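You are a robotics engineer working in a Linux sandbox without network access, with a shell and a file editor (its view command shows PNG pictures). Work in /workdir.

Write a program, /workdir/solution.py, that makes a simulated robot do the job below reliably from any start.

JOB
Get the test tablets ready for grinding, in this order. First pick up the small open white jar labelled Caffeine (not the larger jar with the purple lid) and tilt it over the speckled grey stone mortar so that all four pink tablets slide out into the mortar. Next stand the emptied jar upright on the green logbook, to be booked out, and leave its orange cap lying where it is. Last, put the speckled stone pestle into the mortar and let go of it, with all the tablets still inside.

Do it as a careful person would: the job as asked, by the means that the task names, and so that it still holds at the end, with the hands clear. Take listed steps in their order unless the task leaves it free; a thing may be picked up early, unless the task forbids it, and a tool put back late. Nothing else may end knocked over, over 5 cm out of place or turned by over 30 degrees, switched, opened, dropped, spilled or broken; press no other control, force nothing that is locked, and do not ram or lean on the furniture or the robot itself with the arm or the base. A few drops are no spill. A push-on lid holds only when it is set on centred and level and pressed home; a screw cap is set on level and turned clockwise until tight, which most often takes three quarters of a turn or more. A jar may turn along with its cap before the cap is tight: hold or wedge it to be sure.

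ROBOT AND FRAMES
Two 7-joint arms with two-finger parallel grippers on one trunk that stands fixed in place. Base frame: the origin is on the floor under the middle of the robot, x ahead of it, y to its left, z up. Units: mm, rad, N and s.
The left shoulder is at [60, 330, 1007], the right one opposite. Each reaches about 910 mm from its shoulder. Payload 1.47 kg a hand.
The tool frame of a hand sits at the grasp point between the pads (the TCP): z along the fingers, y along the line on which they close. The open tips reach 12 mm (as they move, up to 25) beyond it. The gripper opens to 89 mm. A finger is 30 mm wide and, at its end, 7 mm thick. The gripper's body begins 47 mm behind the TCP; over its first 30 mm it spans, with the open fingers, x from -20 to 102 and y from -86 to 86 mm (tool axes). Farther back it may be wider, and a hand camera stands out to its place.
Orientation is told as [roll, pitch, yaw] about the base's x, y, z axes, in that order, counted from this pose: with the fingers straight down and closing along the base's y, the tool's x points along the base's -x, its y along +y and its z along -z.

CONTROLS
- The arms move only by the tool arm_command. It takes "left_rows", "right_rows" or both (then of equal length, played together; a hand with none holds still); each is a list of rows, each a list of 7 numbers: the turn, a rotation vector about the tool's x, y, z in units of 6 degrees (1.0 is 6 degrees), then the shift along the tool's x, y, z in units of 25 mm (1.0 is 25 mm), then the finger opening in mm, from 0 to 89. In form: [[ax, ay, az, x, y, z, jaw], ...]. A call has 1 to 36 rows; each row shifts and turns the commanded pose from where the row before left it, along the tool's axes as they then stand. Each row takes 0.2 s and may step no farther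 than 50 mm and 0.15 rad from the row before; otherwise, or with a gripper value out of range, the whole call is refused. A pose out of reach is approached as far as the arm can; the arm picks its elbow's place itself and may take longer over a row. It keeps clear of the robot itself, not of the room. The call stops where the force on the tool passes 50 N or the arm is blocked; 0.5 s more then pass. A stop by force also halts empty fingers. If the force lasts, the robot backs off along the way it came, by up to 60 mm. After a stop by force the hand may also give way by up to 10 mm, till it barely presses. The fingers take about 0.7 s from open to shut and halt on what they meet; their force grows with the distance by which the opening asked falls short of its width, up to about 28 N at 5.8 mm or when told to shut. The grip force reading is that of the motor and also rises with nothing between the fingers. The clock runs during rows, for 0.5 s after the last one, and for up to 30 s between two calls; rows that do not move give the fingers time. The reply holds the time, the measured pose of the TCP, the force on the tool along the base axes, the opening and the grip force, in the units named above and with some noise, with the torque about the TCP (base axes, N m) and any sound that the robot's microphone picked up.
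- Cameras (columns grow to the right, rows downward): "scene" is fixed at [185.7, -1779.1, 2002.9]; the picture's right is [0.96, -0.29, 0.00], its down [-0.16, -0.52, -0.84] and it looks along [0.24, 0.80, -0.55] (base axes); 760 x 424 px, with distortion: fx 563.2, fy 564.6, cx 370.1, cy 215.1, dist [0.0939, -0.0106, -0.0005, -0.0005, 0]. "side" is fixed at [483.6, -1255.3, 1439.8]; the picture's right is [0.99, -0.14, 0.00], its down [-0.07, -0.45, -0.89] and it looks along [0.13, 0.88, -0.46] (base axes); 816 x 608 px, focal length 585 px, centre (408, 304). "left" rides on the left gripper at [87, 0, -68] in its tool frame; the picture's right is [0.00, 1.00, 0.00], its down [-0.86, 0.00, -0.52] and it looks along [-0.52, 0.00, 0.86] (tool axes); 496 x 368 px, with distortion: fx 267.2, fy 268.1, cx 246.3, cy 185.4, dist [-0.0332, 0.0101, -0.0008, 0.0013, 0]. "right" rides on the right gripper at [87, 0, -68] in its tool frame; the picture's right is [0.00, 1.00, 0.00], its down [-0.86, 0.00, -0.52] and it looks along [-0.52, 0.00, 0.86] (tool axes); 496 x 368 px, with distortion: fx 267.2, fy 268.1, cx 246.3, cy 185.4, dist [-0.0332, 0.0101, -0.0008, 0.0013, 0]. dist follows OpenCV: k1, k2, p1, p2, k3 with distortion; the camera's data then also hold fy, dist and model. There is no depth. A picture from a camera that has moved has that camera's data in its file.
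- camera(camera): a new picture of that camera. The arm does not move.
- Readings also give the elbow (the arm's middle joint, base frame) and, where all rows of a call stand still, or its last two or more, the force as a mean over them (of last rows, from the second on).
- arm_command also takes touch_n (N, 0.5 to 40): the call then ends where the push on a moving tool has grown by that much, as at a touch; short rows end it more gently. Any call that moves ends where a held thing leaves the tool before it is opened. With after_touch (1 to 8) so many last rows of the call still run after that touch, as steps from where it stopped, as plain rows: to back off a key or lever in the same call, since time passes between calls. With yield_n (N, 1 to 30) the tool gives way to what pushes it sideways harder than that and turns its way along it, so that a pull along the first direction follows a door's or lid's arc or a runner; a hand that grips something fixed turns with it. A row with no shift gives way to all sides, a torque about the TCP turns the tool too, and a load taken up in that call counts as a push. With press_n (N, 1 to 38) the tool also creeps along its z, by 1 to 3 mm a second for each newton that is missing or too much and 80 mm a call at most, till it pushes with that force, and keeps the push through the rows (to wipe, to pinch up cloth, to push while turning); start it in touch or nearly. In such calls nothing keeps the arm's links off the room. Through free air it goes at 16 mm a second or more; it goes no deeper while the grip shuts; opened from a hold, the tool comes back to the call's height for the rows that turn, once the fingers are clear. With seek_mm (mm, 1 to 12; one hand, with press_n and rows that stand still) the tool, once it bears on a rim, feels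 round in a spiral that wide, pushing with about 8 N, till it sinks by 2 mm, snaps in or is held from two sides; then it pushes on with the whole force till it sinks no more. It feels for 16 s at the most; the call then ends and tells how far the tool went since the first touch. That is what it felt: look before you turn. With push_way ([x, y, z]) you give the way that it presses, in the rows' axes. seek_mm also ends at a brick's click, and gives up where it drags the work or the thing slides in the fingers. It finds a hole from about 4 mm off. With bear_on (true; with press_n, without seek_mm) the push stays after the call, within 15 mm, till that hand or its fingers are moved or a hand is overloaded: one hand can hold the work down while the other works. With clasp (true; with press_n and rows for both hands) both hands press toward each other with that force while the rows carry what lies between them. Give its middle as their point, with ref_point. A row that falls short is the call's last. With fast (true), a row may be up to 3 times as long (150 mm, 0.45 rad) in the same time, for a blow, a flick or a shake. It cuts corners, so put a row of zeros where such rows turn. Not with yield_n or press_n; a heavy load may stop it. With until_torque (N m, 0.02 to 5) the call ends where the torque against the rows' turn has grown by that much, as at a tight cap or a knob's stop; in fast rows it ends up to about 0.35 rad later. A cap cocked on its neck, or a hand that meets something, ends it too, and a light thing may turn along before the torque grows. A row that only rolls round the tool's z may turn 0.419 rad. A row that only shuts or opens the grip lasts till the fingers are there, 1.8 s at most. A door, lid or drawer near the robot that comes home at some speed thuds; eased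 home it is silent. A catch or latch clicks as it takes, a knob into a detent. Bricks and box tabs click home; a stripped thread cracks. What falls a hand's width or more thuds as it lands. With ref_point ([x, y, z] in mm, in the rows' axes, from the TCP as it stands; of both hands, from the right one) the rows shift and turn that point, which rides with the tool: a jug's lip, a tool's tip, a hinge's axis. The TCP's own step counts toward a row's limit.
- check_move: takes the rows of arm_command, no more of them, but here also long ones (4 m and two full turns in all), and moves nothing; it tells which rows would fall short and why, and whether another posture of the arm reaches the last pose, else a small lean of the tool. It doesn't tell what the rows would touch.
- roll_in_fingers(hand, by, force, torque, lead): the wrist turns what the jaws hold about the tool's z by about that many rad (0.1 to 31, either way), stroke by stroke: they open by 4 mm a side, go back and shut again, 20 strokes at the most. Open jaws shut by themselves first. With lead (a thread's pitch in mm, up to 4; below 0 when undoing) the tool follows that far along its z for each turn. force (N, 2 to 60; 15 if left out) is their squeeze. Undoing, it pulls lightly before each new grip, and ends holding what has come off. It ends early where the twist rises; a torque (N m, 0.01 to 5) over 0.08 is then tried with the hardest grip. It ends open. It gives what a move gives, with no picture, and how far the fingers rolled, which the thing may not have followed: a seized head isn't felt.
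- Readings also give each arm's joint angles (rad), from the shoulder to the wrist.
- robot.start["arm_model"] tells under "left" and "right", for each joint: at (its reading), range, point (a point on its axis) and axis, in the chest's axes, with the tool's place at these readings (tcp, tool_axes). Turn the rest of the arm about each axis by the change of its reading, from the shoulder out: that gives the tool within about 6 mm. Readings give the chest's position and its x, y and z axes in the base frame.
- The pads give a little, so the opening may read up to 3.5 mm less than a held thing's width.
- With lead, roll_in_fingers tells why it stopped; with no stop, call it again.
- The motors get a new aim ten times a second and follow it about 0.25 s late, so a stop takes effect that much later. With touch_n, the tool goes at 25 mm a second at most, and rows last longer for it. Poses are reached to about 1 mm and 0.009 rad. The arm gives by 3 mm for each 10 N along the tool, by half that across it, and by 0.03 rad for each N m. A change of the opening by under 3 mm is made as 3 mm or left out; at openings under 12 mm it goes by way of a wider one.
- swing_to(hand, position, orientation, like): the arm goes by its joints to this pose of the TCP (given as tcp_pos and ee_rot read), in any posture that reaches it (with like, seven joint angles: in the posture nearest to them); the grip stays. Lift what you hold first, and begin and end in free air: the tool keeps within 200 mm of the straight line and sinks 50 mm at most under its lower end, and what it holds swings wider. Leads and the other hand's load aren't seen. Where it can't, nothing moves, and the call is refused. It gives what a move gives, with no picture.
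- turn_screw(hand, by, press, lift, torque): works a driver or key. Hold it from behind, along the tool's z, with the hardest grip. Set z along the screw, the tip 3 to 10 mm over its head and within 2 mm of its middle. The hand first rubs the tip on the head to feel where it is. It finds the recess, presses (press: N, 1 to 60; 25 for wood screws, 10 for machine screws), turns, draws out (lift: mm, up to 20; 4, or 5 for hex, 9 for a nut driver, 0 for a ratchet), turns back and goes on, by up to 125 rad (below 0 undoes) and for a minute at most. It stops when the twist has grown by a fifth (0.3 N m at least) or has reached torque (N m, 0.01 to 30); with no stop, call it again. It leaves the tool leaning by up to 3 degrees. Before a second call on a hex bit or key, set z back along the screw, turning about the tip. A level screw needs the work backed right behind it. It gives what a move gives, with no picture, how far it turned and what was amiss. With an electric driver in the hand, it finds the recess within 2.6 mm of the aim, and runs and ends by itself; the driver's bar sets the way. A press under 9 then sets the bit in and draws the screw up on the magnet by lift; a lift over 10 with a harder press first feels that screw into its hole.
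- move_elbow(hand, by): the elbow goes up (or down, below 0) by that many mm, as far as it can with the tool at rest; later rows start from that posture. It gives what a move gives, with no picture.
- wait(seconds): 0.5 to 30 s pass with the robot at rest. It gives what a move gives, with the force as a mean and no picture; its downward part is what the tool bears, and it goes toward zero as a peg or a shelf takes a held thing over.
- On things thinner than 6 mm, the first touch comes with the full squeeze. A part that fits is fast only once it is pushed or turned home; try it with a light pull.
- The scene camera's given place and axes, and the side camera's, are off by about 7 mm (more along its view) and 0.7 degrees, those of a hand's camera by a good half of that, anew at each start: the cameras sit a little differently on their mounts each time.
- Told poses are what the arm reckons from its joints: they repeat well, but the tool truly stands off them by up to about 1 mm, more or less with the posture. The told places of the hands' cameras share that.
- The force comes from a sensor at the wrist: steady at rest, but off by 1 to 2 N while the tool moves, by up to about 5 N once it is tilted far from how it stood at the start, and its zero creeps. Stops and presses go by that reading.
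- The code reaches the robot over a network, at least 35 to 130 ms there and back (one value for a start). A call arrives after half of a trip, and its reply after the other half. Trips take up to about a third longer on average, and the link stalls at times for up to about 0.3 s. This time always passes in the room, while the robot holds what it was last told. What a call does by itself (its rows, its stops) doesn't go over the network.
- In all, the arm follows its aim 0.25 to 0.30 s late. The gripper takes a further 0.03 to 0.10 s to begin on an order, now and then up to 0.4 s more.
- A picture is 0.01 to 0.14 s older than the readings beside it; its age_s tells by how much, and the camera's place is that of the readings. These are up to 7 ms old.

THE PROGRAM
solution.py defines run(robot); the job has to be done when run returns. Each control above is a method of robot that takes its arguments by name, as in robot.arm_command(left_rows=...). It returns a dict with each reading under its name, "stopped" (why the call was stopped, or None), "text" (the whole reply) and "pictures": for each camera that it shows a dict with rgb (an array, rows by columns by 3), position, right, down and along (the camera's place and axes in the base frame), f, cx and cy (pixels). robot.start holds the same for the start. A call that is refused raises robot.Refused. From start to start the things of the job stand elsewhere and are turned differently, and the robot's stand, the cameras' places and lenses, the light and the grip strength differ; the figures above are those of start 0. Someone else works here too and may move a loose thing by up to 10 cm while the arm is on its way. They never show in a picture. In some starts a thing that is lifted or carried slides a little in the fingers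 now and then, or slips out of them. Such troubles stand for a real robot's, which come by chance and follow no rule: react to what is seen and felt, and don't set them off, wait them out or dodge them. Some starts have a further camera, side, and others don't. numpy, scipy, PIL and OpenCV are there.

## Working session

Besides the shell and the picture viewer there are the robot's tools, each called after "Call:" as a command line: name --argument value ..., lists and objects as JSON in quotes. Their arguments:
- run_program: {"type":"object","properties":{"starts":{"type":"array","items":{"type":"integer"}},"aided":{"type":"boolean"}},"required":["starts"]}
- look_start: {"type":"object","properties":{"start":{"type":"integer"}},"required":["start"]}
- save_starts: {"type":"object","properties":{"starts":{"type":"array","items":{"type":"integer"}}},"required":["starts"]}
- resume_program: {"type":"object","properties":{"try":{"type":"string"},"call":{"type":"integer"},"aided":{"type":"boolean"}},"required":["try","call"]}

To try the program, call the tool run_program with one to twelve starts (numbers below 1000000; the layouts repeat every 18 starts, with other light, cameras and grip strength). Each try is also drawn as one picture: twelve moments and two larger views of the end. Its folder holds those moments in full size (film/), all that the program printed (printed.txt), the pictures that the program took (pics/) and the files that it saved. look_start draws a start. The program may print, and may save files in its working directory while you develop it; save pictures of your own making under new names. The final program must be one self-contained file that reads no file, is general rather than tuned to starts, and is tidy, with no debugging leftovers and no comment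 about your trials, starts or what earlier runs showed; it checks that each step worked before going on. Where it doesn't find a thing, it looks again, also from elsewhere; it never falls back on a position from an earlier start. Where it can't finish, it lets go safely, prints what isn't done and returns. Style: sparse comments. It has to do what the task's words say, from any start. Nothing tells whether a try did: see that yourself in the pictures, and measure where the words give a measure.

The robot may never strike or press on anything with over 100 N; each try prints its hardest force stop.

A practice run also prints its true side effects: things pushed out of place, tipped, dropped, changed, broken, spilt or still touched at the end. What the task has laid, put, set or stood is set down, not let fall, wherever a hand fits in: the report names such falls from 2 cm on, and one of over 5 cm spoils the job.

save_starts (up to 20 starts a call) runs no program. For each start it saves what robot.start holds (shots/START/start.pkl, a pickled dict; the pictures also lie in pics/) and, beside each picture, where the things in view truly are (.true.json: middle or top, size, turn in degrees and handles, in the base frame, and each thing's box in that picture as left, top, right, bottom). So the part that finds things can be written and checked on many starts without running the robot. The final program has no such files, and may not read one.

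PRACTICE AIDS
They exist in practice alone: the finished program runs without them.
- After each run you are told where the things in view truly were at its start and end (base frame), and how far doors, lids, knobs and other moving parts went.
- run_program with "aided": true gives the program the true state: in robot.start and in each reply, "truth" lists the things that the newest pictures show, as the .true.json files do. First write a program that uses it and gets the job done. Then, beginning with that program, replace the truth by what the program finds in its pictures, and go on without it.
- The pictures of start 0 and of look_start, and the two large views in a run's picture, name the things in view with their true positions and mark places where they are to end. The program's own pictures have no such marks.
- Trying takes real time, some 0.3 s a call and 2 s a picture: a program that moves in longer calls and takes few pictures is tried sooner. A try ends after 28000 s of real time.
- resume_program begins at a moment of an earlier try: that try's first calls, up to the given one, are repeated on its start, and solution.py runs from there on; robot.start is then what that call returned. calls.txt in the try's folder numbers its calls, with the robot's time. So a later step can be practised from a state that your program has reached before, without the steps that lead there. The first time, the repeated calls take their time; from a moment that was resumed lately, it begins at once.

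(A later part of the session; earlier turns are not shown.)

Call:
run_program --starts '[1,6,11,12,13,15,16,17,9]' --aided true

```text
start 1: the program ran to its end; ended at 18 s after 14 calls; force stops 0; side effects: none; picture: runs/005_start1/film.png
truly, at the start (base frame, mm): tablet jar middle [668.0, -172.0, 886.0], turned 11.0 degrees; mortar middle [647.0, 0.0, 895.0], turned 55.0 degrees; tablet middle [667.0, -160.0, 857.0], turned 46.0 degrees; tablet middle [656.0, -173.0, 857.0], turned 86.0 degrees; tablet middle [669.0, -185.0, 857.0], turned 126.0 degrees; sample logbook middle [616.0, -503.0, 856.0], turned 170.0 degrees; pestle middle [728.0, 268.0, 869.0], turned 159.0 degrees
truly, at the end (base frame, mm): tablet jar middle [668.0, -172.0, 886.0], turned 11.0 degrees; mortar middle [647.0, 0.0, 895.0], turned 55.0 degrees; tablet middle [667.0, -160.0, 857.0], turned 46.0 degrees; tablet middle [656.0, -173.0, 857.0], turned 86.0 degrees; tablet middle [669.0, -185.0, 857.0], turned 126.0 degrees; sample logbook middle [616.0, -503.0, 856.0], turned 170.0 degrees; pestle middle [728.0, 268.0, 869.0], turned 159.0 degrees; granulate jar cap middle [848.0, -181.0, 927.0], turned -96.0 degrees; granulate jar middle [848.0, -181.0, 891.0], turned -96.0 degrees; tablet jar cap middle [770.0, -301.0, 858.0], turned -90.0 degrees

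start 6: the program ran to its end; ended at 16 s after 14 calls; force stops 0; side effects: none; picture: runs/005_start6/film.png
truly, at the start (base frame, mm): tablet jar middle [690.0, -18.0, 886.0], turned -9.0 degrees; mortar middle [642.0, 111.0, 895.0], turned 107.0 degrees; tablet middle [678.0, -15.0, 857.0], turned 66.0 degrees; tablet middle [687.0, -30.0, 857.0], turned 106.0 degrees; sample logbook middle [792.0, -319.0, 856.0], turned -3.0 degrees; pestle middle [640.0, 308.0, 869.0], turned -66.0 degrees
truly, at the end (base frame, mm): tablet jar middle [690.0, -18.0, 886.0], turned -9.0 degrees; mortar middle [642.0, 111.0, 895.0], turned 107.0 degrees; tablet middle [702.0, -21.0, 857.0], turned -14.0 degrees; tablet middle [693.0, -6.0, 857.0], turned 26.0 degrees; tablet middle [678.0, -15.0, 857.0], turned 66.0 degrees; tablet middle [687.0, -30.0, 857.0], turned 106.0 degrees; sample logbook middle [792.0, -319.0, 856.0], turned -3.0 degrees; pestle middle [640.0, 308.0, 869.0], turned -66.0 degrees; granulate jar cap middle [848.0, -39.0, 927.0], turned -96.0 degrees; tablet jar cap middle [770.0, -159.0, 858.0], turned -90.0 degrees; granulate jar middle [848.0, -39.0, 891.0], turned -96.0 degrees

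start 11: the program ran to its end; ended at 16 s after 14 calls; force stops 0; side effects: none; picture: runs/005_start11/film.png
truly, at the start (base frame, mm): tablet jar middle [814.0, -438.0, 886.0], turned -114.0 degrees; mortar middle [672.0, -14.0, 895.0], turned -177.0 degrees; tablet middle [803.0, -432.0, 857.0], turned 1.0 degrees; sample logbook middle [636.0, -528.0, 856.0], turned -172.0 degrees; pestle middle [641.0, 232.0, 869.0], turned -122.0 degrees
truly, at the end (base frame, mm): tablet jar middle [814.0, -438.0, 886.0], turned -114.0 degrees; mortar middle [672.0, -14.0, 895.0], turned -177.0 degrees; tablet middle [803.0, -432.0, 857.0], turned 1.0 degrees; sample logbook middle [636.0, -528.0, 856.0], turned -172.0 degrees; pestle middle [641.0, 232.0, 869.0], turned -122.0 degrees; granulate jar cap middle [848.0, -228.0, 927.0], turned -96.0 degrees; granulate jar middle [848.0, -228.0, 891.0], turned -96.0 degrees; bench towel middle [679.0, 678.0, 851.0], its own corners [[558.0, 829.0, 852.0], [567.0, 531.0, 852.0], [790.0, 531.0, 851.0], [782.0, 829.0, 851.0]], 100% lying open; sampling spoon middle [848.0, 180.0, 857.0], turned -80.0 degrees

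start 12: the program ran to its end; ended at 17 s after 14 calls; force stops 0; side effects: none; picture: runs/005_start12/film.png
truly, at the start (base frame, mm): tablet jar middle [851.0, -112.0, 886.0], turned -101.0 degrees; mortar middle [632.0, 107.0, 895.0], turned 173.0 degrees; sample logbook middle [734.0, -382.0, 856.0], turned 76.0 degrees; pestle middle [718.0, 360.0, 869.0], turned 175.0 degrees
truly, at the end (base frame, mm): tablet jar middle [851.0, -112.0, 886.0], turned -101.0 degrees; mortar middle [632.0, 107.0, 895.0], turned 173.0 degrees; sample logbook middle [734.0, -382.0, 856.0], turned 76.0 degrees; pestle middle [718.0, 360.0, 869.0], turned 175.0 degrees; tablet jar cap middle [770.0, -122.0, 858.0], turned -90.0 degrees; granulate jar cap middle [848.0, -2.0, 927.0], turned -96.0 degrees; granulate jar middle [848.0, -2.0, 891.0], turned -96.0 degrees; bench towel middle [679.0, 678.0, 851.0], its own corners [[558.0, 829.0, 852.0], [567.0, 531.0, 852.0], [790.0, 531.0, 851.0], [782.0, 829.0, 851.0]], 100% lying open; sampling spoon middle [848.0, 180.0, 857.0], turned -80.0 degrees

start 13: the program ran to its end; ended at 16 s after 14 calls; force stops 0; side effects: none; picture: runs/005_start13/film.png
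truly, at the start (base frame, mm): tablet jar middle [848.0, -276.0, 886.0], turned 136.0 degrees; mortar middle [646.0, -23.0, 895.0], turned 82.0 degrees; sample logbook middle [642.0, -513.0, 856.0], turned -96.0 degrees; pestle middle [695.0, 137.0, 869.0], turned -122.0 degrees
truly, at the end (base frame, mm): tablet jar middle [848.0, -276.0, 886.0], turned 136.0 degrees; mortar middle [646.0, -23.0, 895.0], turned 82.0 degrees; sample logbook middle [642.0, -513.0, 856.0], turned -96.0 degrees; pestle middle [695.0, 137.0, 869.0], turned -122.0 degrees; granulate jar cap middle [848.0, -100.0, 927.0], turned -96.0 degrees; tablet jar cap middle [770.0, -220.0, 858.0], turned -90.0 degrees; granulate jar middle [848.0, -100.0, 891.0], turned -96.0 degrees; bench towel middle [679.0, 678.0, 851.0], its own corners [[558.0, 829.0, 852.0], [567.0, 531.0, 852.0], [790.0, 532.0, 851.0], [782.0, 829.0, 851.0]], 100% lying open; sampling spoon middle [848.0, 180.0, 857.0], turned -80.0 degrees

start 15: the program ran to its end; ended at 16 s after 14 calls; force stops 0; side effects: none; picture: runs/005_start15/film.png
truly, at the start (base frame, mm): tablet jar middle [662.0, -150.0, 886.0], turned 76.0 degrees; mortar middle [552.0, -19.0, 895.0], turned 4.0 degrees; tablet middle [650.0, -146.0, 857.0], turned 111.0 degrees; tablet middle [658.0, -162.0, 857.0], turned 151.0 degrees; sample logbook middle [587.0, -581.0, 856.0], turned -104.0 degrees; pestle middle [644.0, 98.0, 869.0], turned 10.0 degrees
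truly, at the end (base frame, mm): tablet jar middle [662.0, -150.0, 886.0], turned 76.0 degrees; mortar middle [552.0, -19.0, 895.0], turned 4.0 degrees; tablet middle [650.0, -146.0, 857.0], turned 111.0 degrees; tablet middle [658.0, -162.0, 857.0], turned 151.0 degrees; tablet middle [674.0, -154.0, 857.0], turned -169.0 degrees; sample logbook middle [587.0, -581.0, 856.0], turned -104.0 degrees; pestle middle [644.0, 98.0, 869.0], turned 10.0 degrees; granulate jar cap middle [798.0, -169.0, 927.0], turned -96.0 degrees; granulate jar middle [798.0, -169.0, 891.0], turned -96.0 degrees; tablet jar cap middle [720.0, -289.0, 858.0], turned -90.0 degrees; sampling spoon middle [798.0, 180.0, 857.0], turned -80.0 degrees; bench towel middle [629.0, 678.0, 851.0], its own corners [[508.0, 829.0, 852.0], [517.0, 531.0, 852.0], [740.0, 531.0, 851.0], [732.0, 829.0, 851.0]], 100% lying open; beaker middle [798.0, 480.0, 886.0], turned -90.0 degrees

start 16: the program ran to its end; ended at 15 s after 14 calls; force stops 0; side effects: none; picture: runs/005_start16/film.png
truly, at the start (base frame, mm): tablet jar middle [826.0, -95.0, 886.0], turned 138.0 degrees; mortar middle [659.0, -17.0, 895.0], turned -165.0 degrees; tablet middle [817.0, -104.0, 857.0], turned 173.0 degrees; sample logbook middle [634.0, -440.0, 856.0], turned -171.0 degrees; pestle middle [671.0, 189.0, 869.0], turned -173.0 degrees
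truly, at the end (base frame, mm): tablet jar middle [826.0, -95.0, 886.0], turned 138.0 degrees; mortar middle [659.0, -17.0, 895.0], turned -165.0 degrees; tablet middle [817.0, -104.0, 857.0], turned 173.0 degrees; sample logbook middle [634.0, -440.0, 856.0], turned -171.0 degrees; pestle middle [671.0, 189.0, 869.0], turned -173.0 degrees; granulate jar cap middle [848.0, -199.0, 927.0], turned -96.0 degrees; granulate jar middle [848.0, -199.0, 891.0], turned -96.0 degrees; tablet jar cap middle [770.0, -319.0, 858.0], turned -90.0 degrees

start 17: the program ran to its end; ended at 17 s after 14 calls; force stops 0; side effects: none; picture: runs/005_start17/film.png
truly, at the start (base frame, mm): tablet jar middle [692.0, -5.0, 886.0], turned -95.0 degrees; mortar middle [571.0, 146.0, 895.0], turned 49.0 degrees; tablet middle [690.0, -17.0, 857.0], turned -100.0 degrees; sample logbook middle [701.0, -378.0, 856.0], turned 5.0 degrees; pestle middle [567.0, 310.0, 869.0], turned 16.0 degrees
truly, at the end (base frame, mm): tablet jar middle [692.0, -5.0, 886.0], turned -95.0 degrees; mortar middle [571.0, 146.0, 895.0], turned 49.0 degrees; tablet middle [690.0, -17.0, 857.0], turned -100.0 degrees; tablet middle [704.0, -7.0, 857.0], turned -60.0 degrees; tablet middle [694.0, 7.0, 857.0], turned -20.0 degrees; sample logbook middle [701.0, -378.0, 856.0], turned 5.0 degrees; pestle middle [567.0, 310.0, 869.0], turned 16.0 degrees; granulate jar cap middle [798.0, -8.0, 927.0], turned -96.0 degrees; tablet jar cap middle [720.0, -128.0, 858.0], turned -90.0 degrees; granulate jar middle [798.0, -8.0, 891.0], turned -96.0 degrees; sampling spoon middle [798.0, 180.0, 857.0], turned -80.0 degrees; bench towel middle [629.0, 678.0, 851.0], its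 own corners [[508.0, 829.0, 852.0], [517.0, 531.0, 852.0], [740.0, 531.0, 851.0], [732.0, 829.0, 851.0]], 100% lying open; beaker middle [798.0, 480.0, 886.0], turned -90.0 degrees

start 9: the program ran to its end; ended at 17 s after 14 calls; force stops 0; side effects: none; picture: runs/005_start9/film.png
truly, at the start (base frame, mm): tablet jar middle [713.0, -197.0, 886.0], turned 52.0 degrees; mortar middle [725.0, 14.0, 895.0], turned 78.0 degrees; sample logbook middle [690.0, -548.0, 856.0], turned 46.0 degrees; pestle middle [757.0, 405.0, 869.0], turned -147.0 degrees
truly, at the end (base frame, mm): tablet jar middle [713.0, -197.0, 886.0], turned 52.0 degrees; mortar middle [725.0, 14.0, 895.0], turned 78.0 degrees; sample logbook middle [690.0, -548.0, 856.0], turned 46.0 degrees; pestle middle [757.0, 405.0, 869.0], turned -147.0 degrees; granulate jar cap middle [898.0, -165.0, 927.0], turned -96.0 degrees; granulate jar middle [898.0, -165.0, 891.0], turned -96.0 degrees; tablet jar cap middle [820.0, -285.0, 858.0], turned -90.0 degrees
```

```bash
cd /workdir; python3 - <<'EOF'
import pickle,cv2,numpy as np
rows=[]
for s in (12,15,16):
    st,log,txt,r=pickle.load(open(f'runs/005_start{s}/log.pkl','rb'))
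    rows.append(np.hstack([cv2.resize(log[i][3]['rgb'][:,:,::-1],None,fx=.7,fy=.7,interpolation=cv2.INTER_AREA) for i in (0,1,4,2,3)]))
cv2.imwrite('v/m.png',np.vstack(rows))
for t in txt:
    if isinstance(t,dict): print(t)
    elif isinstance(t,tuple): print(t[:3],[l for l in t[3].split('\n') if 'joint' in l or 'swing' in l])
print([t['name'] for t in r['truth']])
EOF
```

```text
('left', array([-0.04224058, -0.40937555, -0.17527433,  2.32197765,  0.18319835,
        0.49571714, -0.35830247]), True) ['left_joint angles: [-0.045, -0.408, -0.173, 2.321, 0.192, 0.496, -0.365]', 'right_joint angles: [1.293, -0.546, -0.482, 1.593, -0.272, 2.026, -2.391]']
('right', array([ 0.01336266, -0.44377096,  0.05301461,  2.36393128, -0.05500423,
        0.47241734,  0.10913348]), True) ['left_joint angles: [-0.047, -0.408, -0.171, 2.321, 0.192, 0.497, -0.365]', 'right_joint angles: [0.042, -0.443, 0.024, 2.363, -0.072, 0.473, 0.124]']
{'stopped': None, 'text': 'right hand would fall short: row 2, 3 (row 2: joint 7 at its end (1 is at the shoulder); short by 0.0 mm and 0.89 rad; no clear posture reaches the last pose from here)', 'right hand would fall short': 'row 2, 3 (row 2: joint 7 at its end (1 is at the shoulder); short by 0.0 mm and 0.89 rad; no clear posture reaches the last pose from here)', 'truth': [{'name': 'tablet jar', 'centre': [826.0, -95.0, 886.0], 'size': [54.0, 54.0, 72.0], 'yaw': 138.0, 'tilt': 0, 'foot_top_z': [850.0, 922.0]}, {'name': 'mortar', 'centre': [659.0, -17.0, 895.0], 'size': [130.0, 127.0, 90.0], 'yaw': -165.0, 'tilt': 0, 'foot_top_z': [850.0, 940.0]}, {'name': 'tablet', 'centre': [817.0, -104.0, 857.0], 'size': [15.0, 15.0, 6.0], 'yaw': 173.0, 'tilt': 0, 'foot_top_z': [854.0, 860.0]}, {'name': 'sample logbook', 'centre': [634.0, -440.0, 856.0], 'size':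 [155.0, 210.0, 13.0], 'yaw': -171.0, 'tilt': 0, 'foot_top_z': [850.0, 863.0]}, {'name': 'pestle', 'centre': [671.0, 189.0, 869.0], 'size': [151.0, 39.0, 39.0], 'yaw': -173.0, 'tilt': 0, 'foot_top_z': [850.0, 889.0], 'handles': [[701.0, 192.0, 866.0]]}, {'name': 'release card', 'centre': [810.0, -520.0, 851.0], 'size': [127.0, 76.0, 2.0], 'yaw': -90.0, 'tilt': 0, 'foot_top_z': [850.0, 852.0]}, {'name': 'quarantine label', 'centre': [808.0, -755.0, 901.0], 'size': [60.0, 32.0, 0.0], 'yaw': -93.0, 'tilt': 0, 'foot_top_z': [900.0, 901.0]}, {'name': 'quarantined carton', 'centre': [808.0, -750.0, 875.0], 'size': [110.0, 80.0, 50.0], 'yaw': -93.0, 'tilt': 0, 'foot_top_z': [850.0, 900.0]}, {'name': 'tablet jar cap', 'centre': [770.0, -319.0, 858.0], 'size': [52.0, 52.0, 16.0], 'yaw': -90.0, 'tilt': 0, 'foot_top_z': [850.0, 866.0]}], 'pictures': {}}
{'stopped': None, 'text': 'every row is in reach', 'every row is in reach': '', 'truth': [{'name': 'tablet jar', 'centre': [826.0, -95.0, 886.0], 'size': [54.0, 54.0, 72.0], 'yaw': 138.0, 'tilt': 0, 'foot_top_z': [850.0, 922.0]}, {'name': 'mortar', 'centre': [659.0, -17.0, 895.0], 'size': [130.0, 127.0, 90.0], 'yaw': -165.0, 'tilt': 0, 'foot_top_z': [850.0, 940.0]}, {'name': 'tablet', 'centre': [817.0, -104.0, 857.0], 'size': [15.0, 15.0, 6.0], 'yaw': 173.0, 'tilt': 0, 'foot_top_z': [854.0, 860.0]}, {'name': 'sample logbook', 'centre': [634.0, -440.0, 856.0], 'size': [155.0, 210.0, 13.0], 'yaw': -171.0, 'tilt': 0, 'foot_top_z': [850.0, 863.0]}, {'name': 'pestle', 'centre': [671.0, 189.0, 869.0], 'size': [151.0, 39.0, 39.0], 'yaw': -173.0, 'tilt': 0, 'foot_top_z': [850.0, 889.0], 'handles': [[701.0, 192.0, 866.0]]}, {'name': 'release card', 'centre': [810.0, -520.0, 851.0], 'size': [127.0, 76.0, 2.0], 'yaw': -90.0, 'tilt': 0, 'foot_top_z':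 [850.0, 852.0]}, {'name': 'quarantine label', 'centre': [808.0, -755.0, 901.0], 'size': [60.0, 32.0, 0.0], 'yaw': -93.0, 'tilt': 0, 'foot_top_z': [900.0, 901.0]}, {'name': 'quarantined carton', 'centre': [808.0, -750.0, 875.0], 'size': [110.0, 80.0, 50.0], 'yaw': -93.0, 'tilt': 0, 'foot_top_z': [850.0, 900.0]}, {'name': 'tablet jar cap', 'centre': [770.0, -319.0, 858.0], 'size': [52.0, 52.0, 16.0], 'yaw': -90.0, 'tilt': 0, 'foot_top_z': [850.0, 866.0]}], 'pictures': {}}
['tablet jar', 'mortar', 'tablet', 'sample logbook', 'pestle', 'granulate jar cap', 'granulate jar', 'tablet jar cap']
```

View /workdir/v/m.png

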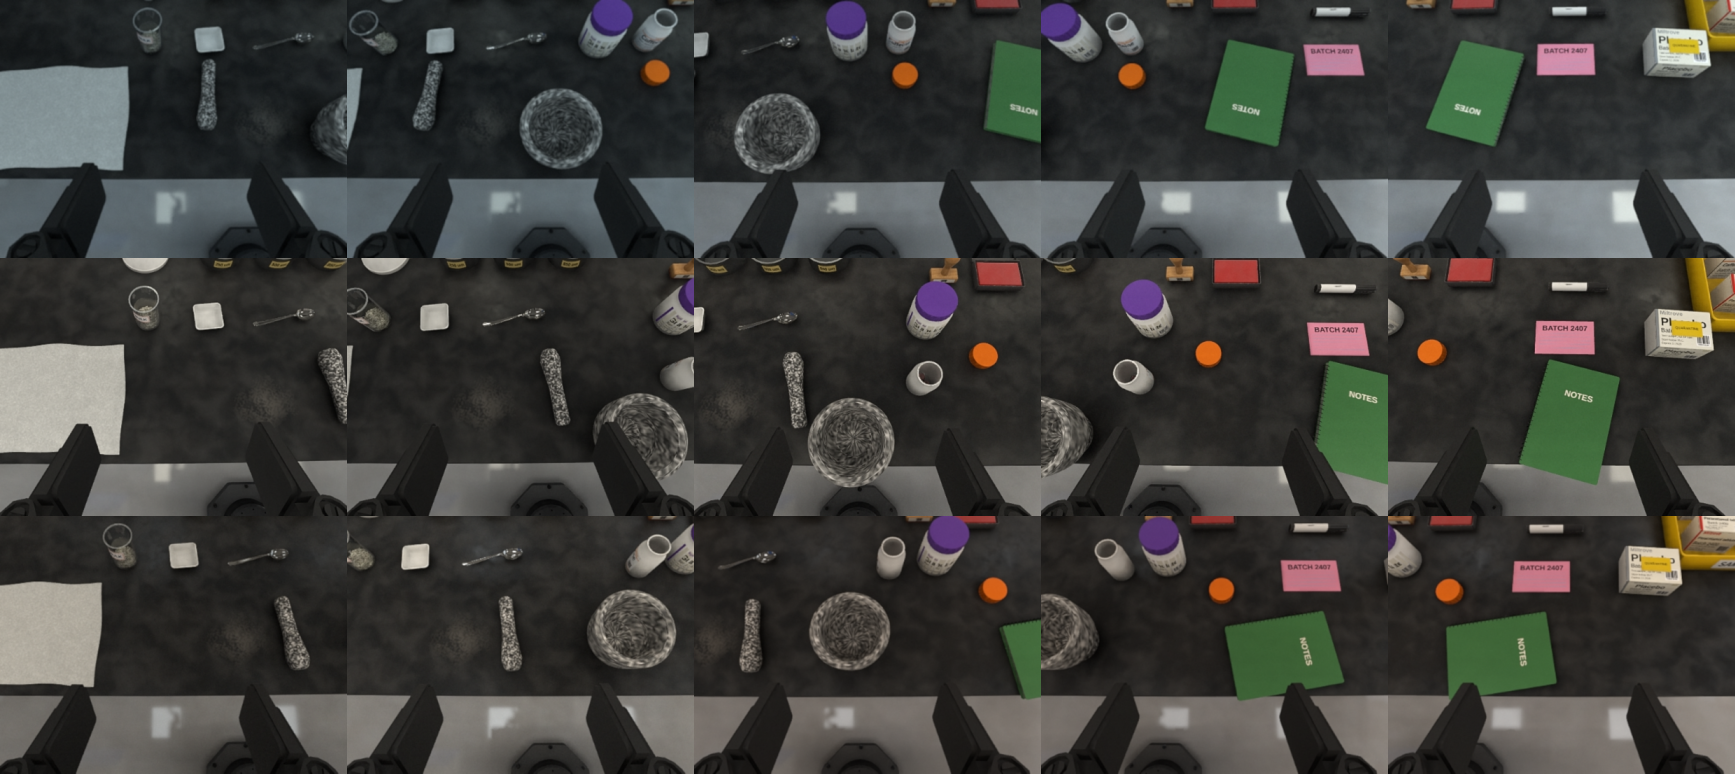

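```bash
cd /workdir; mkdir -p src; cat > src/a_geometry.py <<'EOF'
"""Pours the tablets into the mortar, stands the jar on the logbook and puts the pestle in the mortar."""
from itertools import product

import cv2
import numpy as np
from scipy import ndimage, optimize
from scipy.spatial.transform import Rotation

rad = np.radians
UP = np.array([0.0, 0.0, 1.0])
FINGERS_DOWN = np.diag([-1.0, 1.0, -1.0])
LENS = np.array([87.0, 0.0, -68.0])
LENS_PITCH = rad(31)

BENCH = 850.0
BOOK_TOP = BENCH + 13
RIM = BENCH + 90
TABLETS = 4

# Round things, as (place along the axis, radius).
JAR = np.array([(0, 23), (5, 27), (50, 27), (60, 22.5), (72, 22.5)], float)
MORTAR = np.array([(0, 40), (14, 38), (32, 53), (50, 61), (70, 64), (90, 64)], float)
PESTLE = np.array([(-19.5, 5), (-14, 13.5), (-6, 18.5), (5, 19.5), (30, 16.5), (56, 13.5), (125, 13.5), (131, 9)], float)
JAR_HEIGHT, JAR_BORE, MORTAR_BORE = 72.0, 19.5, 52.0


class Setback(Exception):
    """A step did not work out and may be tried again."""


def unit(v):
    return v / np.linalg.norm(v, axis=-1, keepdims=True)


def turn(rotvec):
    return Rotation.from_rotvec(rotvec).as_matrix()


def rotvec(matrix):
    return Rotation.from_matrix(matrix).as_rotvec()


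def heading(azimuth, rise=0.0):
    return np.array([np.cos(azimuth) * np.cos(rise), np.sin(azimuth) * np.cos(rise), np.sin(rise)])


def tool_axes(azimuth, pitch, roll=0.0):
    """Fingers toward azimuth and pitch below level; without roll the camera is on top."""
    z, x = heading(azimuth, -pitch), heading(azimuth, np.pi / 2 - pitch)
    return np.column_stack([x, np.cross(z, x), z]) @ turn([0, 0, roll])


def pose(position, axes):
    result = np.eye(4)
    result[:3, :3], result[:3, 3] = axes, position
    return result


def shifted(start, by):
    return pose(start[:3, 3] + by, start[:3, :3])


def placed(frame, points):
    return points @ np.swapaxes(frame[..., :3, :3], -1, -2) + frame[..., None, :3, 3]


def between(a, b, count):
    spin = rotvec(a[:3, :3].T @ b[:3, :3])
    return [pose(a[:3, 3] + t * (b[:3, 3] - a[:3, 3]), a[:3, :3] @ turn(t * spin))
            for t in np.arange(1, count + 1) / count]


def circle(count):
    angles = np.arange(count) * 2 * np.pi / count
    return np.column_stack([np.cos(angles), np.sin(angles)])


class Solid:
    """A round thing: its profile, the point where the profile begins, and its axis."""

    def __init__(self, profile, origin, axis=UP):
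        self.profile, self.origin, self.axis = profile, np.array(origin, float), unit(np.array(axis, float))

    def at(self, along):
        return self.origin + along * self.axis

    def moved(self, frame):
        return Solid(self.profile, placed(frame, self.origin[None])[0], frame[:3, :3] @ self.axis)

    def ring(self, along, radius, count=24):
        first = unit(np.cross(self.axis, np.eye(3)[np.argmin(np.abs(self.axis))]))
        return self.at(along) + radius * circle(count) @ np.array([first, np.cross(self.axis, first)])

    def surface(self, count=12):
        return np.vstack([self.ring(along, radius, count) for along, radius in self.profile])

    def posts(self):
        """Upright cylinders (x, y, radius, top) that cover it."""
        along = np.linspace(*self.profile[[0, -1], 0], 9)
        radius = np.interp(along, *self.profile.T)
        middle = self.at(along[:, None])
        return np.column_stack([middle[:, :2], radius, middle[:, 2] + radius * np.hypot(*self.axis[:2])])


def hand_points(jaw):
    """Points on the outside of the hand, in its tool frame."""
    def box(xs, ys, zs):
        return list(product(xs, ys, zs))

    tip, half, knuckle = 24 - 12 * (jaw / 89) ** 2.5, jaw / 2, 52 + 0.41 * jaw
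    points = box((-15, 0, 15), (half, half + 7), (tip, tip - 20, tip - 40))
    points += box((-10, 10), (half + 16,), (tip - 9, tip - 40))
    points += box((-12, 12), (knuckle,), (tip - 70, tip - 88)) + box((-12, 12), ((knuckle + half + 16) / 2,), (tip - 57,))
    for z, x in ((-50, 25), (-85, 30), (-120, 35), (-155, 38)):
        points += box((-x, x), (0, 22, 42), (z,)) + box((0,), (51,), (z,))
    points += box((-58,), (0, 18), (-85, -104, -123))
    points += [(x, y, z) for x, z in ((98, -68), (110, -89), (77, -81), (89, -101)) for y in (0, 13)]
    points += [(65, 5, -102), (50, 5, -112)]
    points = np.array(points, float)
    return np.vstack([points, points * [1, -1, 1]])


def clearance(points, posts):
    """Distance of each point from the nearest post."""
    side = np.linalg.norm(points[..., None, :2] - posts[:, :2], axis=-1) - posts[:, 2]
    over = points[..., None, 2] - posts[:, 3]
    outside = np.hypot(np.maximum(side, 0), np.maximum(over, 0))
    return (outside + np.minimum(np.maximum(side, over), 0)).min(-1)


EOF
cat > src/c_arm.py <<'EOF'
class Arm:
    def __init__(self, robot, hand):
        self.robot, self.hand = robot, hand
        model = robot.start["arm_model"][hand]
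        chest = pose(robot.start["chest position"], np.array(robot.start["chest axes"]).T)
        self.zero = np.array(model["at"])
        self.low, self.high = np.array(model["range"]).T
        self.points = placed(chest, np.array(model["point"]))
        self.axes = unit(np.array(model["axis"]) @ chest[:3, :3].T)
        self.tool = chest @ pose(model["tcp"], turn(rotvec(np.array(model["tool_axes"]).T)))
        self.read(robot.start)
        self.jaw = 89.0
        self.load = None
        self.load_gap = 0.0

    def read(self, reply):
        axes = Rotation.from_euler("xyz", reply[f"{self.hand}_ee_rot"]).as_matrix() @ FINGERS_DOWN
        self.pose = pose(reply[f"{self.hand}_tcp_pos"], axes)
        self.joints = np.array(reply[f"{self.hand}_joint angles"])
        self.gap = reply[f"{self.hand}_finger_gap"]
        return reply["stopped"]

    @property
    def position(self):
        return self.pose[:3, 3]

    def bearing(self, point):
        return np.arctan2(*(point - self.points[0])[1::-1])

    def forward(self, joints):
        """Tool poses, joint points and joint axes for a batch of postures."""
        frame = np.tile(np.eye(4), (len(joints), 1, 1))
        points, axes = [], []
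        for point, axis, angle in zip(self.points, self.axes, (joints - self.zero).T):
            points.append(frame[:, :3, :3] @ point + frame[:, :3, 3])
            axes.append(frame[:, :3, :3] @ axis)
            link = np.tile(np.eye(4), (len(joints), 1, 1))
            link[:, :3, :3] = turn(np.outer(angle, axis))
            link[:, :3, 3] = point - link[:, :3, :3] @ point
            frame = frame @ link
        return frame @ self.tool, np.stack(points, 1), np.stack(axes, 1)

    def solve(self, goals, joints, rounds):
        for _ in range(rounds):
            tool, points, axes = self.forward(joints)
            miss = np.hstack([(goals - tool)[:, :3, 3] / 300, rotvec(goals[:, :3, :3] @ tool[:, :3, :3].swapaxes(1, 2))])
            effect = np.concatenate([np.cross(axes, tool[:, None, :3, 3] - points) / 300, axes], 2)
            step = (effect @ np.linalg.solve(effect.swapaxes(1, 2) @ effect + 3e-4 * np.eye(6), miss[..., None]))[..., 0]
            step /= np.maximum(1, np.abs(step).max(1, keepdims=True) / 0.3)
            joints = np.clip(joints + step, self.low, self.high)
        return joints, np.linalg.norm(miss, axis=1)

    def rate(self, paths, joints, posts, body):
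        """Cost of following each path from its posture: joint travel, joint limits and lack of room."""
        travel, miss, slack, room = np.zeros(len(paths)), np.zeros(len(paths)), np.inf, np.inf
        for goals in paths.swapaxes(0, 1):
            before = joints
            joints, error = self.solve(goals, joints, 5)
            travel += np.abs(joints - before).max(1)
            miss = np.maximum(miss, error)
            margin = np.minimum(joints - self.low, self.high - joints)
            slack = np.minimum(slack, np.minimum(margin.min(1), joints[:, 3] - 0.45))
            _, points, axes = self.forward(joints)
            wrist, forearm = points[:, 4], unit(points[:, 4] - points[:, 3])
            links = np.stack([wrist, wrist - 150 * forearm, wrist + 65 * axes[:, 5], wrist - 65 * axes[:, 5],
                              goals[:, :3, 3] - 190 * goals[:, :3, 2], goals[:, :3, 3] - 260 * goals[:, :3, 2]], 1)
            hand = placed(goals, body)
            room = np.minimum.reduce([np.broadcast_to(room, len(paths)), clearance(hand, posts).min(1),
                                      clearance(links, posts).min(1) - 48, links[..., 2].min(1) - 48 - BENCH,
                                      3 * (hand[..., 2].min(1) - BENCH)])
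        cost = travel + 20 * np.maximum(0.2 - slack, 0) + 0.03 * np.maximum(22 - room, 0) ** 2
        self.debug = (travel, slack, room, miss)
        return np.where((miss < 0.01) & (room > 2), cost, np.inf)

    def rows(self, path, stride, swivel):
        rows, now = [], self.pose
        for goal in path:
            step = np.linalg.inv(now) @ goal
            count = max(np.linalg.norm(step[:3, 3]) / stride, np.linalg.norm(rotvec(step[:3, :3])) / swivel, 1)
            for stop in between(now, goal, int(np.ceil(count))):
                step, now = np.linalg.inv(now) @ stop, stop
                rows.append([*(rotvec(step[:3, :3]) / rad(6)).tolist(), *(step[:3, 3] / 25).tolist(), self.jaw])
        return rows

    def reaches(self, path):
        sparse = list(path[::-1][::len(path) // 37 + 1][::-1])
        try:
            return "fall short" not in self.robot.check_move(**{f"{self.hand}_rows": self.rows(sparse, 4000, 4)})["text"]
        except self.robot.Refused:
            return False

    def follow(self, path, stride=35.0, swivel=0.13, **feel):
        """Moves along the poses; tells whether a touch, if asked to feel for one, ended the move."""
        rows = self.rows(path, stride, swivel)
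        for first in range(0, len(rows), 36):
            reply = self.robot.arm_command(**{f"{self.hand}_rows": rows[first:first + 36]}, **feel)
            stopped = self.read(reply)
            log(self.hand, 't', reply['time'], 'rows', len(rows), 'p', self.position.round(1), 'q', self.joints.round(2), 'gap', self.gap, 'F', reply[self.hand + '_contact_force'], stopped, [l for l in reply['text'].split('\n') if not l.startswith(('left_', 'right_', 'chest', 'time', 'stopped'))])
            if self.load and self.gap < self.load_gap - 12:
                self.load = None
                raise Setback("the load slipped out of the fingers")
            if stopped and feel and "as much as was asked" in stopped:
                return True
            if stopped:
                raise Setback(f"the {self.hand} arm was stopped: {stopped}")
        if np.linalg.norm(self.position - path[-1][:3, 3]) > 8:
            raise Setback(f"the {self.hand} arm fell short")
        return False

    def postures(self, goals):
        """An elbow-up posture for each goal, and how far it misses."""
        seeds = np.tile([0, 0.2, 0, 1.7, 0, 0.5, 0.0], (len(goals), 1))
        signs = np.sign(self.axes[0, 2])
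        for seed, goal in zip(seeds, goals):
            azimuth = self.bearing(goal[:3, 3] - 200 * goal[:3, 2])
            seed[0] = signs * azimuth
        tool = self.forward(seeds)[0]
        twist = rotvec(tool[:, :3, :3].swapaxes(1, 2) @ goals[:, :3, :3])[:, 2]
        seeds[:, 6] = np.clip(twist * np.sign(self.axes[6] @ self.tool[:3, 2]), -2.8, 2.8)
        return self.solve(goals, seeds, 40)

    def swing(self, goal, like=None):
        like = self.postures(goal[None])[0][0] if like is None else like
        angles = Rotation.from_matrix(goal[:3, :3] @ FINGERS_DOWN).as_euler("xyz")
        try:
            reply = self.robot.swing_to(hand=self.hand, position=goal[:3, 3].tolist(), orientation=angles.tolist(), like=like.tolist())
        except self.robot.Refused as e:
            log('swing refused', e)
            return False
        log(self.hand, 'swing t', reply['time'], goal[:3, 3].round(), like.round(2), reply[self.hand + '_joint angles'], reply['stopped'])
        return not self.read(reply)

    def set_jaw(self, opening):
        self.jaw = float(opening)
        if opening:
            self.load = None
        self.read(self.robot.arm_command(**{f"{self.hand}_rows": [[0, 0, 0, 0, 0, 0, self.jaw]]}))
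        log(self.hand, 'jaw', opening, self.gap)

    def take(self, solid, width):
        self.set_jaw(0)
        if abs(self.gap + 1.5 - width) > 6:
            raise Setback(f"the fingers closed to {self.gap} mm instead of {width} mm")
        self.load, self.load_gap = solid.moved(np.linalg.inv(self.pose)), self.gap


EOF
cat > dev/job_aided.py <<'EOF'
np.set_printoptions(precision=2,suppress=True,linewidth=250)
LOG=open('log.txt','w')
def log(*a): print(*a,file=LOG,flush=True)

def lip(jar):
    down = -UP + jar.axis[2] * jar.axis
    return jar.at(JAR_HEIGHT) + JAR_BORE * down / max(np.linalg.norm(down), 1.0 if jar.axis[2] > 0 else 0.1)

class Job:
    def __init__(self, robot):
        self.robot=robot; self.left,self.right=Arm(robot,'left'),Arm(robot,'right'); self.T={}
    def look(self, arm, tag=''):
        r=self.robot.camera(camera=arm.hand); tabs=[]
        for t in r['truth']:
            if t['name']=='tablet': tabs.append(t['centre']); continue
            old=self.T.get(t['name'])
            if old and 'centre' in t and np.linalg.norm(np.subtract(old['centre'],t['centre']))>3 and not (arm.load and t['name'] in('tablet jar','pestle')): log('MOVED',tag,t['name'],old['centre'],t['centre'],old.get('yaw'),t.get('yaw')); print('MOVED',tag,t['name'],old['centre'],t['centre'])
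            self.T[t['name']]=t
            if arm.load and t['name']==('tablet jar' if arm is self.right else 'pestle'):
                log('HELD',tag,placed(np.linalg.inv(arm.pose),np.array([t['centre']]))[0],'tilt',t['tilt'],'expected',np.degrees(np.arccos(arm.load.moved(arm.pose).axis[2])).round(1))
        log('look',tag,tabs)
        return r
    def solid(self,n):
        t=self.T[n]; c=np.array(t['centre'])
        if n=='tablet jar':
            if t['tilt']>10: print('JAR TIPPED',t); raise RuntimeError
            return Solid(JAR,c-36*UP)
        if n=='mortar': return Solid(MORTAR,c-45*UP)
        ax=unit(np.array(t['handles'][0])-c); ax=heading(np.arctan2(ax[1],ax[0]),rad(-2.5)); return Solid(PESTLE,[*(c-56*ax)[:2],BENCH+19.5],ax)
    def posts(self,*skip):
        P=[]
        for n,t in self.T.items():
            if n in skip: continue
            if n in('mortar','pestle'): P+=list(self.solid(n).posts())
            elif n in('tablet jar','granulate jar','tablet jar cap','beaker','rubber stamp'): P.append([*t['centre'][:2],t['size'][0]/2,t['foot_top_z'][1]+2])
        return np.array(P)
    def view(self,x,y):
        R=tool_axes(0,rad(47)); return pose(np.array([x,y,1290])-R@LENS,R)
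    def pick(self,arm,name,grasps,extra,back,jaw,width,lift):
        arm.set_jaw(jaw)
        def paths(g): return np.array([[shifted(x,back(x)[0])]+between(shifted(x,back(x)[0]),shifted(x,back(x)[1]),3)+between(shifted(x,back(x)[1]),x,5)+between(x,shifted(x,lift*UP),3) for x in g])
        for attempt in range(4):
            s=self.solid(name); P=paths(grasps(s)); q,miss=arm.postures(P[:,0])
            cost=arm.rate(P,q,self.posts(name),hand_points(jaw))+extra
            for k in np.argsort(cost)[:6]:
                log('pick',name,k,cost[k],[d[k].round(3) for d in arm.debug])
                if np.isfinite(cost[k]) and arm.swing(P[k,0],q[k]) and arm.reaches(P[k]): break
            else: raise Setback('no grasp')
            ok=True
            for seg,feel in ((None,{}),(P[k,1:4],{}),(P[k,4:9],dict(touch_n=6))):
                if seg is not None and arm.follow(seg[-1:],**feel): print('BUMP')
                self.look(arm,'approach')
                if np.linalg.norm(self.solid(name).origin-s.origin)>4: ok=False; break
            if ok: break
            arm.follow([shifted(arm.pose,UP*(P[k,0,2,3]-arm.position[2]))])
        arm.take(s,width); self.look(arm,'taken')
        arm.follow(P[k,-1:],stride=20); self.look(arm,'lifted')
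    def choose(self,arm,P,extra,posts,body,tag):
        P=np.array(P); cost=arm.rate(P,np.tile(arm.joints,(len(P),1)),posts,body)+extra
        for k in np.argsort(cost)[:8]:
            log(tag,k,cost[k],[d[k].round(3) for d in arm.debug],'finite',np.isfinite(cost).sum())
            if np.isfinite(cost[k]) and arm.reaches(P[k]): return k
        raise Setback('no way to '+tag)
    def pick_jar(self):
        A=self.right; opts=list(product(np.arange(-60,61,10),(25,30)))
        self.pick(A,'tablet jar',lambda s:[pose(s.at(42),tool_axes(A.bearing(s.origin)+rad(o),rad(a))) for o,a in opts],
            np.array([abs(o)/40+(a-25)/5 for o,a in opts]),lambda g:(-70*heading(np.arctan2(g[1,2],g[0,2]))+150*UP,-50*heading(np.arctan2(g[1,2],g[0,2]))+45*UP),76,54,125)
    def pour(self):
        A=self.right; M=self.solid('mortar'); pitch0=-np.arcsin(A.pose[2,2])
        az=A.bearing(M.origin); A.follow([pose(M.at(185)-90*heading(az),tool_axes(az,pitch0))]); self.look(A,'mortar')
        M=self.solid('mortar'); body=np.vstack([hand_points(54),A.load.surface()]); P=[];E=[];O=[]
        for o,roll,mid in product((-30,-15,0,15,30,45),(-170,-150,150,170),(60,45,30)):
            ax=lambda p,r:tool_axes(az+rad(o),p,r)
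            ps=rad(np.arange(mid,-20,-1.)); tilt=np.array([(ax(p,rad(roll))@A.load.axis)[2] for p in ps]); end=ps[np.argmin(abs(tilt+np.sin(rad(57))))]
            Rs=[ax(pitch0+(rad(mid)-pitch0)*t,rad(roll)*t) for t in np.linspace(0,1,19)]+[ax(p,rad(roll)) for p in np.linspace(rad(mid),end,11)[1:]]
            T=np.array([pose(M.at(90)-lip(A.load.moved(pose([0,0,0],R))),R) for R in Rs])
            pts=placed(T,body); side=np.linalg.norm(pts[...,:2]-M.origin[:2],axis=-1)-65
            need=(RIM+12-2*np.maximum(side-8,0)-pts[...,2]).max(1); need=np.maximum(ndimage.uniform_filter1d(ndimage.maximum_filter1d(need,3),3),12)
            T[:,2,3]+=need; fall=need[(T[:,2,:3]@A.load.axis)<-0.15]
            P.append(between(A.pose,T[0],5)+list(T)); E.append(fall.mean()/4); O.append((o,roll,mid,need.round()))
        k=self.choose(A,P,np.array(E),self.posts('tablet jar'),body,'pour'); log(O[k]); P=P[k]
        A.follow(P[5:6]); self.look(A,'over')
        A.follow(P[6:24],swivel=0.149); self.look(A,'rolled')
        A.follow(P[24:],swivel=0.05); self.robot.wait(seconds=0.7); r=self.look(A,'poured')
        A.follow(P[23:-1][::-1]); self.look(A,'back')
        A.follow(P[5:23][::-1],swivel=0.149); self.look(A,'upright')
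        self.pitch0=pitch0
    def stand(self):
        A=self.right; A.follow([shifted(A.pose,UP*(1030-A.position[2]))])
        for i in range(2):
            B=np.array([*self.T['sample logbook']['centre'][:2],BOOK_TOP]); az=A.bearing(B); R=tool_axes(az,self.pitch0)
            if i==0: A.follow([pose(B+170*UP-90*heading(az),R)]); self.look(A,'book')
        g=pose(B-R@A.load.origin,R); A.follow([shifted(g,100*UP),shifted(g,15*UP)]); self.look(A,'above book')
        log('touch',A.follow([shifted(g,-15*UP)],stride=3,touch_n=3), A.position-g[:3,3])
        A.set_jaw(76); A.follow([shifted(A.pose,-50*heading(az)+45*UP),shifted(A.pose,-70*heading(az)+150*UP)]); self.look(A,'stood')
        A.swing(self.view(450,-450))
    def pestle(self):
        A=self.left; opts=list(product((-30,-20,-10,0,10,20,30),(-16,-8,0,8,16)))
        def grasps(s):
            az=np.arctan2(s.axis[1],s.axis[0]); G=[]
            for lean,cant in opts:
                R=turn(heading(az)*rad(cant))@tool_axes(az,rad(90-lean)); g=pose(s.at(86),R)
                low=min(placed(g,hand_points(j))[:,2].min() for j in (27,52)); G.append(shifted(g,-R[:,2]*(BENCH+3-low)/-R[2,2]))
            return G
        self.pick(A,'pestle',grasps,np.array([abs(l)/10+abs(c)/4 for l,c in opts]),lambda g:(160*UP-30*g[:3,2],-60*g[:3,2]),52,27,130)
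        M=self.solid('mortar'); held=A.load.moved(A.pose); az0=np.arctan2(held.axis[1],held.axis[0]); side=np.cross(heading(az0),UP); rise0=np.arcsin(held.axis[2])
        P=[];O=[]
        for yaw in np.arange(-270,271,15):
            def at(t,rise,head):
                R=turn(UP*rad(yaw)*t)@turn(side*(rise-rise0))@A.pose[:3,:3]; return pose(head-R@A.load.origin,R)
            seat=M.at(43)-6*heading(az0+rad(yaw)); top=at(1,rad(56),seat+100*UP)
            p=[pose(A.position+t*(top[:3,3]-A.position),at(t,rise0+t*(rad(56)-rise0),seat)[:3,:3]) for t in np.linspace(0,1,21)[1:]]
            p+=between(top,at(1,rad(56),seat),4)+[at(1,rad(47),seat)]; P.append(p); O.append(yaw)
        k=self.choose(A,P,0,self.posts('pestle','mortar'),hand_points(27),'pestle'); log('yaw',O[k]); P=P[k]
        A.follow(P[:20],stride=25); self.look(A,'over mortar')
        A.follow([shifted(P[23],25*UP)],stride=15); self.look(A,'inside')
        log('touch',A.follow([shifted(P[23],-15*UP)],stride=2,touch_n=2.5),A.load.moved(A.pose).origin-M.origin)
        h=A.load.moved(A.pose); side=unit(np.cross(h.axis,UP)); R=turn(-side*rad(22))@A.pose[:3,:3]
        log('touch',A.follow(between(A.pose,pose(h.origin-R@A.load.origin,R),20),touch_n=2.5),np.degrees(np.arcsin(A.load.moved(A.pose).axis[2])))
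        self.look(A,'seated'); A.set_jaw(52); self.look(A,'released')
        a=shifted(A.pose,-60*A.pose[:3,2]); A.follow([a,shifted(a,100*UP)]); self.look(A,'done')
        R=tool_axes(A.bearing(M.origin),rad(59)); A.swing(pose(M.at(330)-R@LENS,R)); r=self.look(A,'final')
        print('tablets',[np.round(t['centre']-M.origin).tolist() for t in r['truth'] if t['name']=='tablet'])
def run(robot):
    J=Job(robot); L,R=J.left,J.right
    L.swing(J.view(580,400)); R.swing(J.view(580,-300)); J.look(L); J.look(R)
    L.follow([J.view(580,170)],48); J.look(L); L.follow([J.view(450,450)],48)
    R.follow([J.view(580,-560)],48); J.look(R); R.follow([J.view(580,-40)],48); J.look(R)
    try:
        J.pick_jar(); J.pour(); J.stand(); J.pestle()
    except Setback as e:
        print('SETBACK',e); 
        for A in (L,R):
            robot.wait(seconds=1); J.look(A,'setback')
        robot.camera(camera='scene')
EOF
cat src/a_geometry.py src/c_arm.py dev/job_aided.py > solution.py
```

```text
(no output)
```

Call:
run_program --starts '[0]' --aided true

```text
start 0: the program ran to its end; ended at 102 s after 69 calls; force stops 0; side effects: mortar was pushed out of place; pestle is still touched; picture: runs/006_start0/film.png
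truly, at the start (base frame, mm): tablet jar middle [595.0, -288.0, 886.0], turned 120.0 degrees; mortar middle [718.0, -57.0, 895.0], turned -176.0 degrees; sample logbook middle [627.0, -675.0, 856.0], turned 24.0 degrees; pestle middle [632.0, 362.0, 869.0], turned 6.0 degrees
truly, at the end (base frame, mm): tablet jar middle [628.0, -676.0, 899.0], turned 84.0 degrees; mortar middle [739.0, -51.0, 907.0], turned -178.0 degrees; tablet middle [758.0, -43.0, 878.0], turned -17.0 degrees; tablet middle [746.0, -38.0, 887.0], turned -10.0 degrees; tablet middle [749.0, -29.0, 881.0], turned 121.0 degrees; tablet middle [764.0, -58.0, 882.0], turned -102.0 degrees; sample logbook middle [627.0, -675.0, 856.0], turned 24.0 degrees; pestle middle [760.0, -41.0, 976.0], turned 21.0 degrees; granulate jar cap middle [848.0, -231.0, 927.0], turned -96.0 degrees; sampling spoon middle [848.0, 130.0, 857.0], turned -80.0 degrees; granulate jar middle [848.0, -231.0, 891.0], turned -96.0 degrees; test sieve middle [1028.0, 0.0, 867.0], turned -90.0 degrees; tablet jar cap middle [770.0, -351.0, 858.0], turned -90.0 degrees; rubber stamp middle [968.0, -270.0, 889.0], turned -90.0 degrees; prep bench fourth drawer middle [744.0, 140.0, 692.0], slid to 0.0 (shut 0.0, open 380.0); test sieve middle [1028.0, 130.0, 867.0], turned -90.0 degrees
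truly, parts that move: prep bench fifth drawer slides from 0 (shut) to 380 (open) mm: 0 at the start, 0 to 0 on the way, 0 at the end; prep bench fourth drawer slides from 0 (shut) to 380 (open) mm: 0 at the start, 0 to 0 on the way, 0 at the end; prep bench sixth top drawer slides from 0 (shut) to 380 (open) mm: 0 at the start, 0 to 0 on the way, 0 at the end; prep bench sixth medium drawer slides from 0 (shut) to 380 (open) mm: 0 at the start, 0 to 0 on the way, 0 at the end; prep bench third top drawer slides from 0 (shut) to 380 (open) mm: 0 at the start, 0 to 0 on the way, 0 at the end
MOVED over test sieve [1028.0, 0.0, 867.0] [1028.0, 130.0, 867.0]
MOVED rolled test sieve [1028.0, 130.0, 867.0] [1028.0, 0.0, 867.0]
MOVED rolled test sieve [1028.0, 0.0, 867.0] [1028.0, 130.0, 867.0]
MOVED poured test sieve [1028.0, 130.0, 867.0] [1028.0, 0.0, 867.0]
MOVED poured test sieve [1028.0, 0.0, 867.0] [1028.0, 130.0, 867.0]
MOVED back test sieve [1028.0, 130.0, 867.0] [1028.0, 0.0, 867.0]
MOVED back test sieve [1028.0, 0.0, 867.0] [1028.0, 130.0, 867.0]
MOVED back test sieve [1028.0, 130.0, 867.0] [1028.0, 260.0, 867.0]
MOVED upright test sieve [1028.0, 260.0, 867.0] [1028.0, 0.0, 867.0]
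MOVED upright test sieve [1028.0, 0.0, 867.0] [1028.0, 130.0, 867.0]
MOVED stood tablet jar [626.0, -676.0, 913.0] [628.0, -676.0, 899.0]
MOVED approach test sieve [1028.0, 130.0, 867.0] [1028.0, 260.0, 867.0]
MOVED over mortar test sieve [1028.0, 260.0, 867.0] [1028.0, 0.0, 867.0]
MOVED over mortar test sieve [1028.0, 0.0, 867.0] [1028.0, 130.0, 867.0]
SETBACK the left arm fell short
MOVED setback mortar [718.0, -57.0, 895.0] [739.0, -51.0, 907.0]
MOVED setback test sieve [1028.0, 130.0, 867.0] [1028.0, 0.0, 867.0]
MOVED setback test sieve [1028.0, 0.0, 867.0] [1028.0, 130.0, 867.0]
MOVED setback test sieve [1028.0, 130.0, 867.0] [1028.0, 0.0, 867.0]
MOVED setback test sieve [1028.0, 0.0, 867.0] [1028.0, 130.0, 867.0]
```

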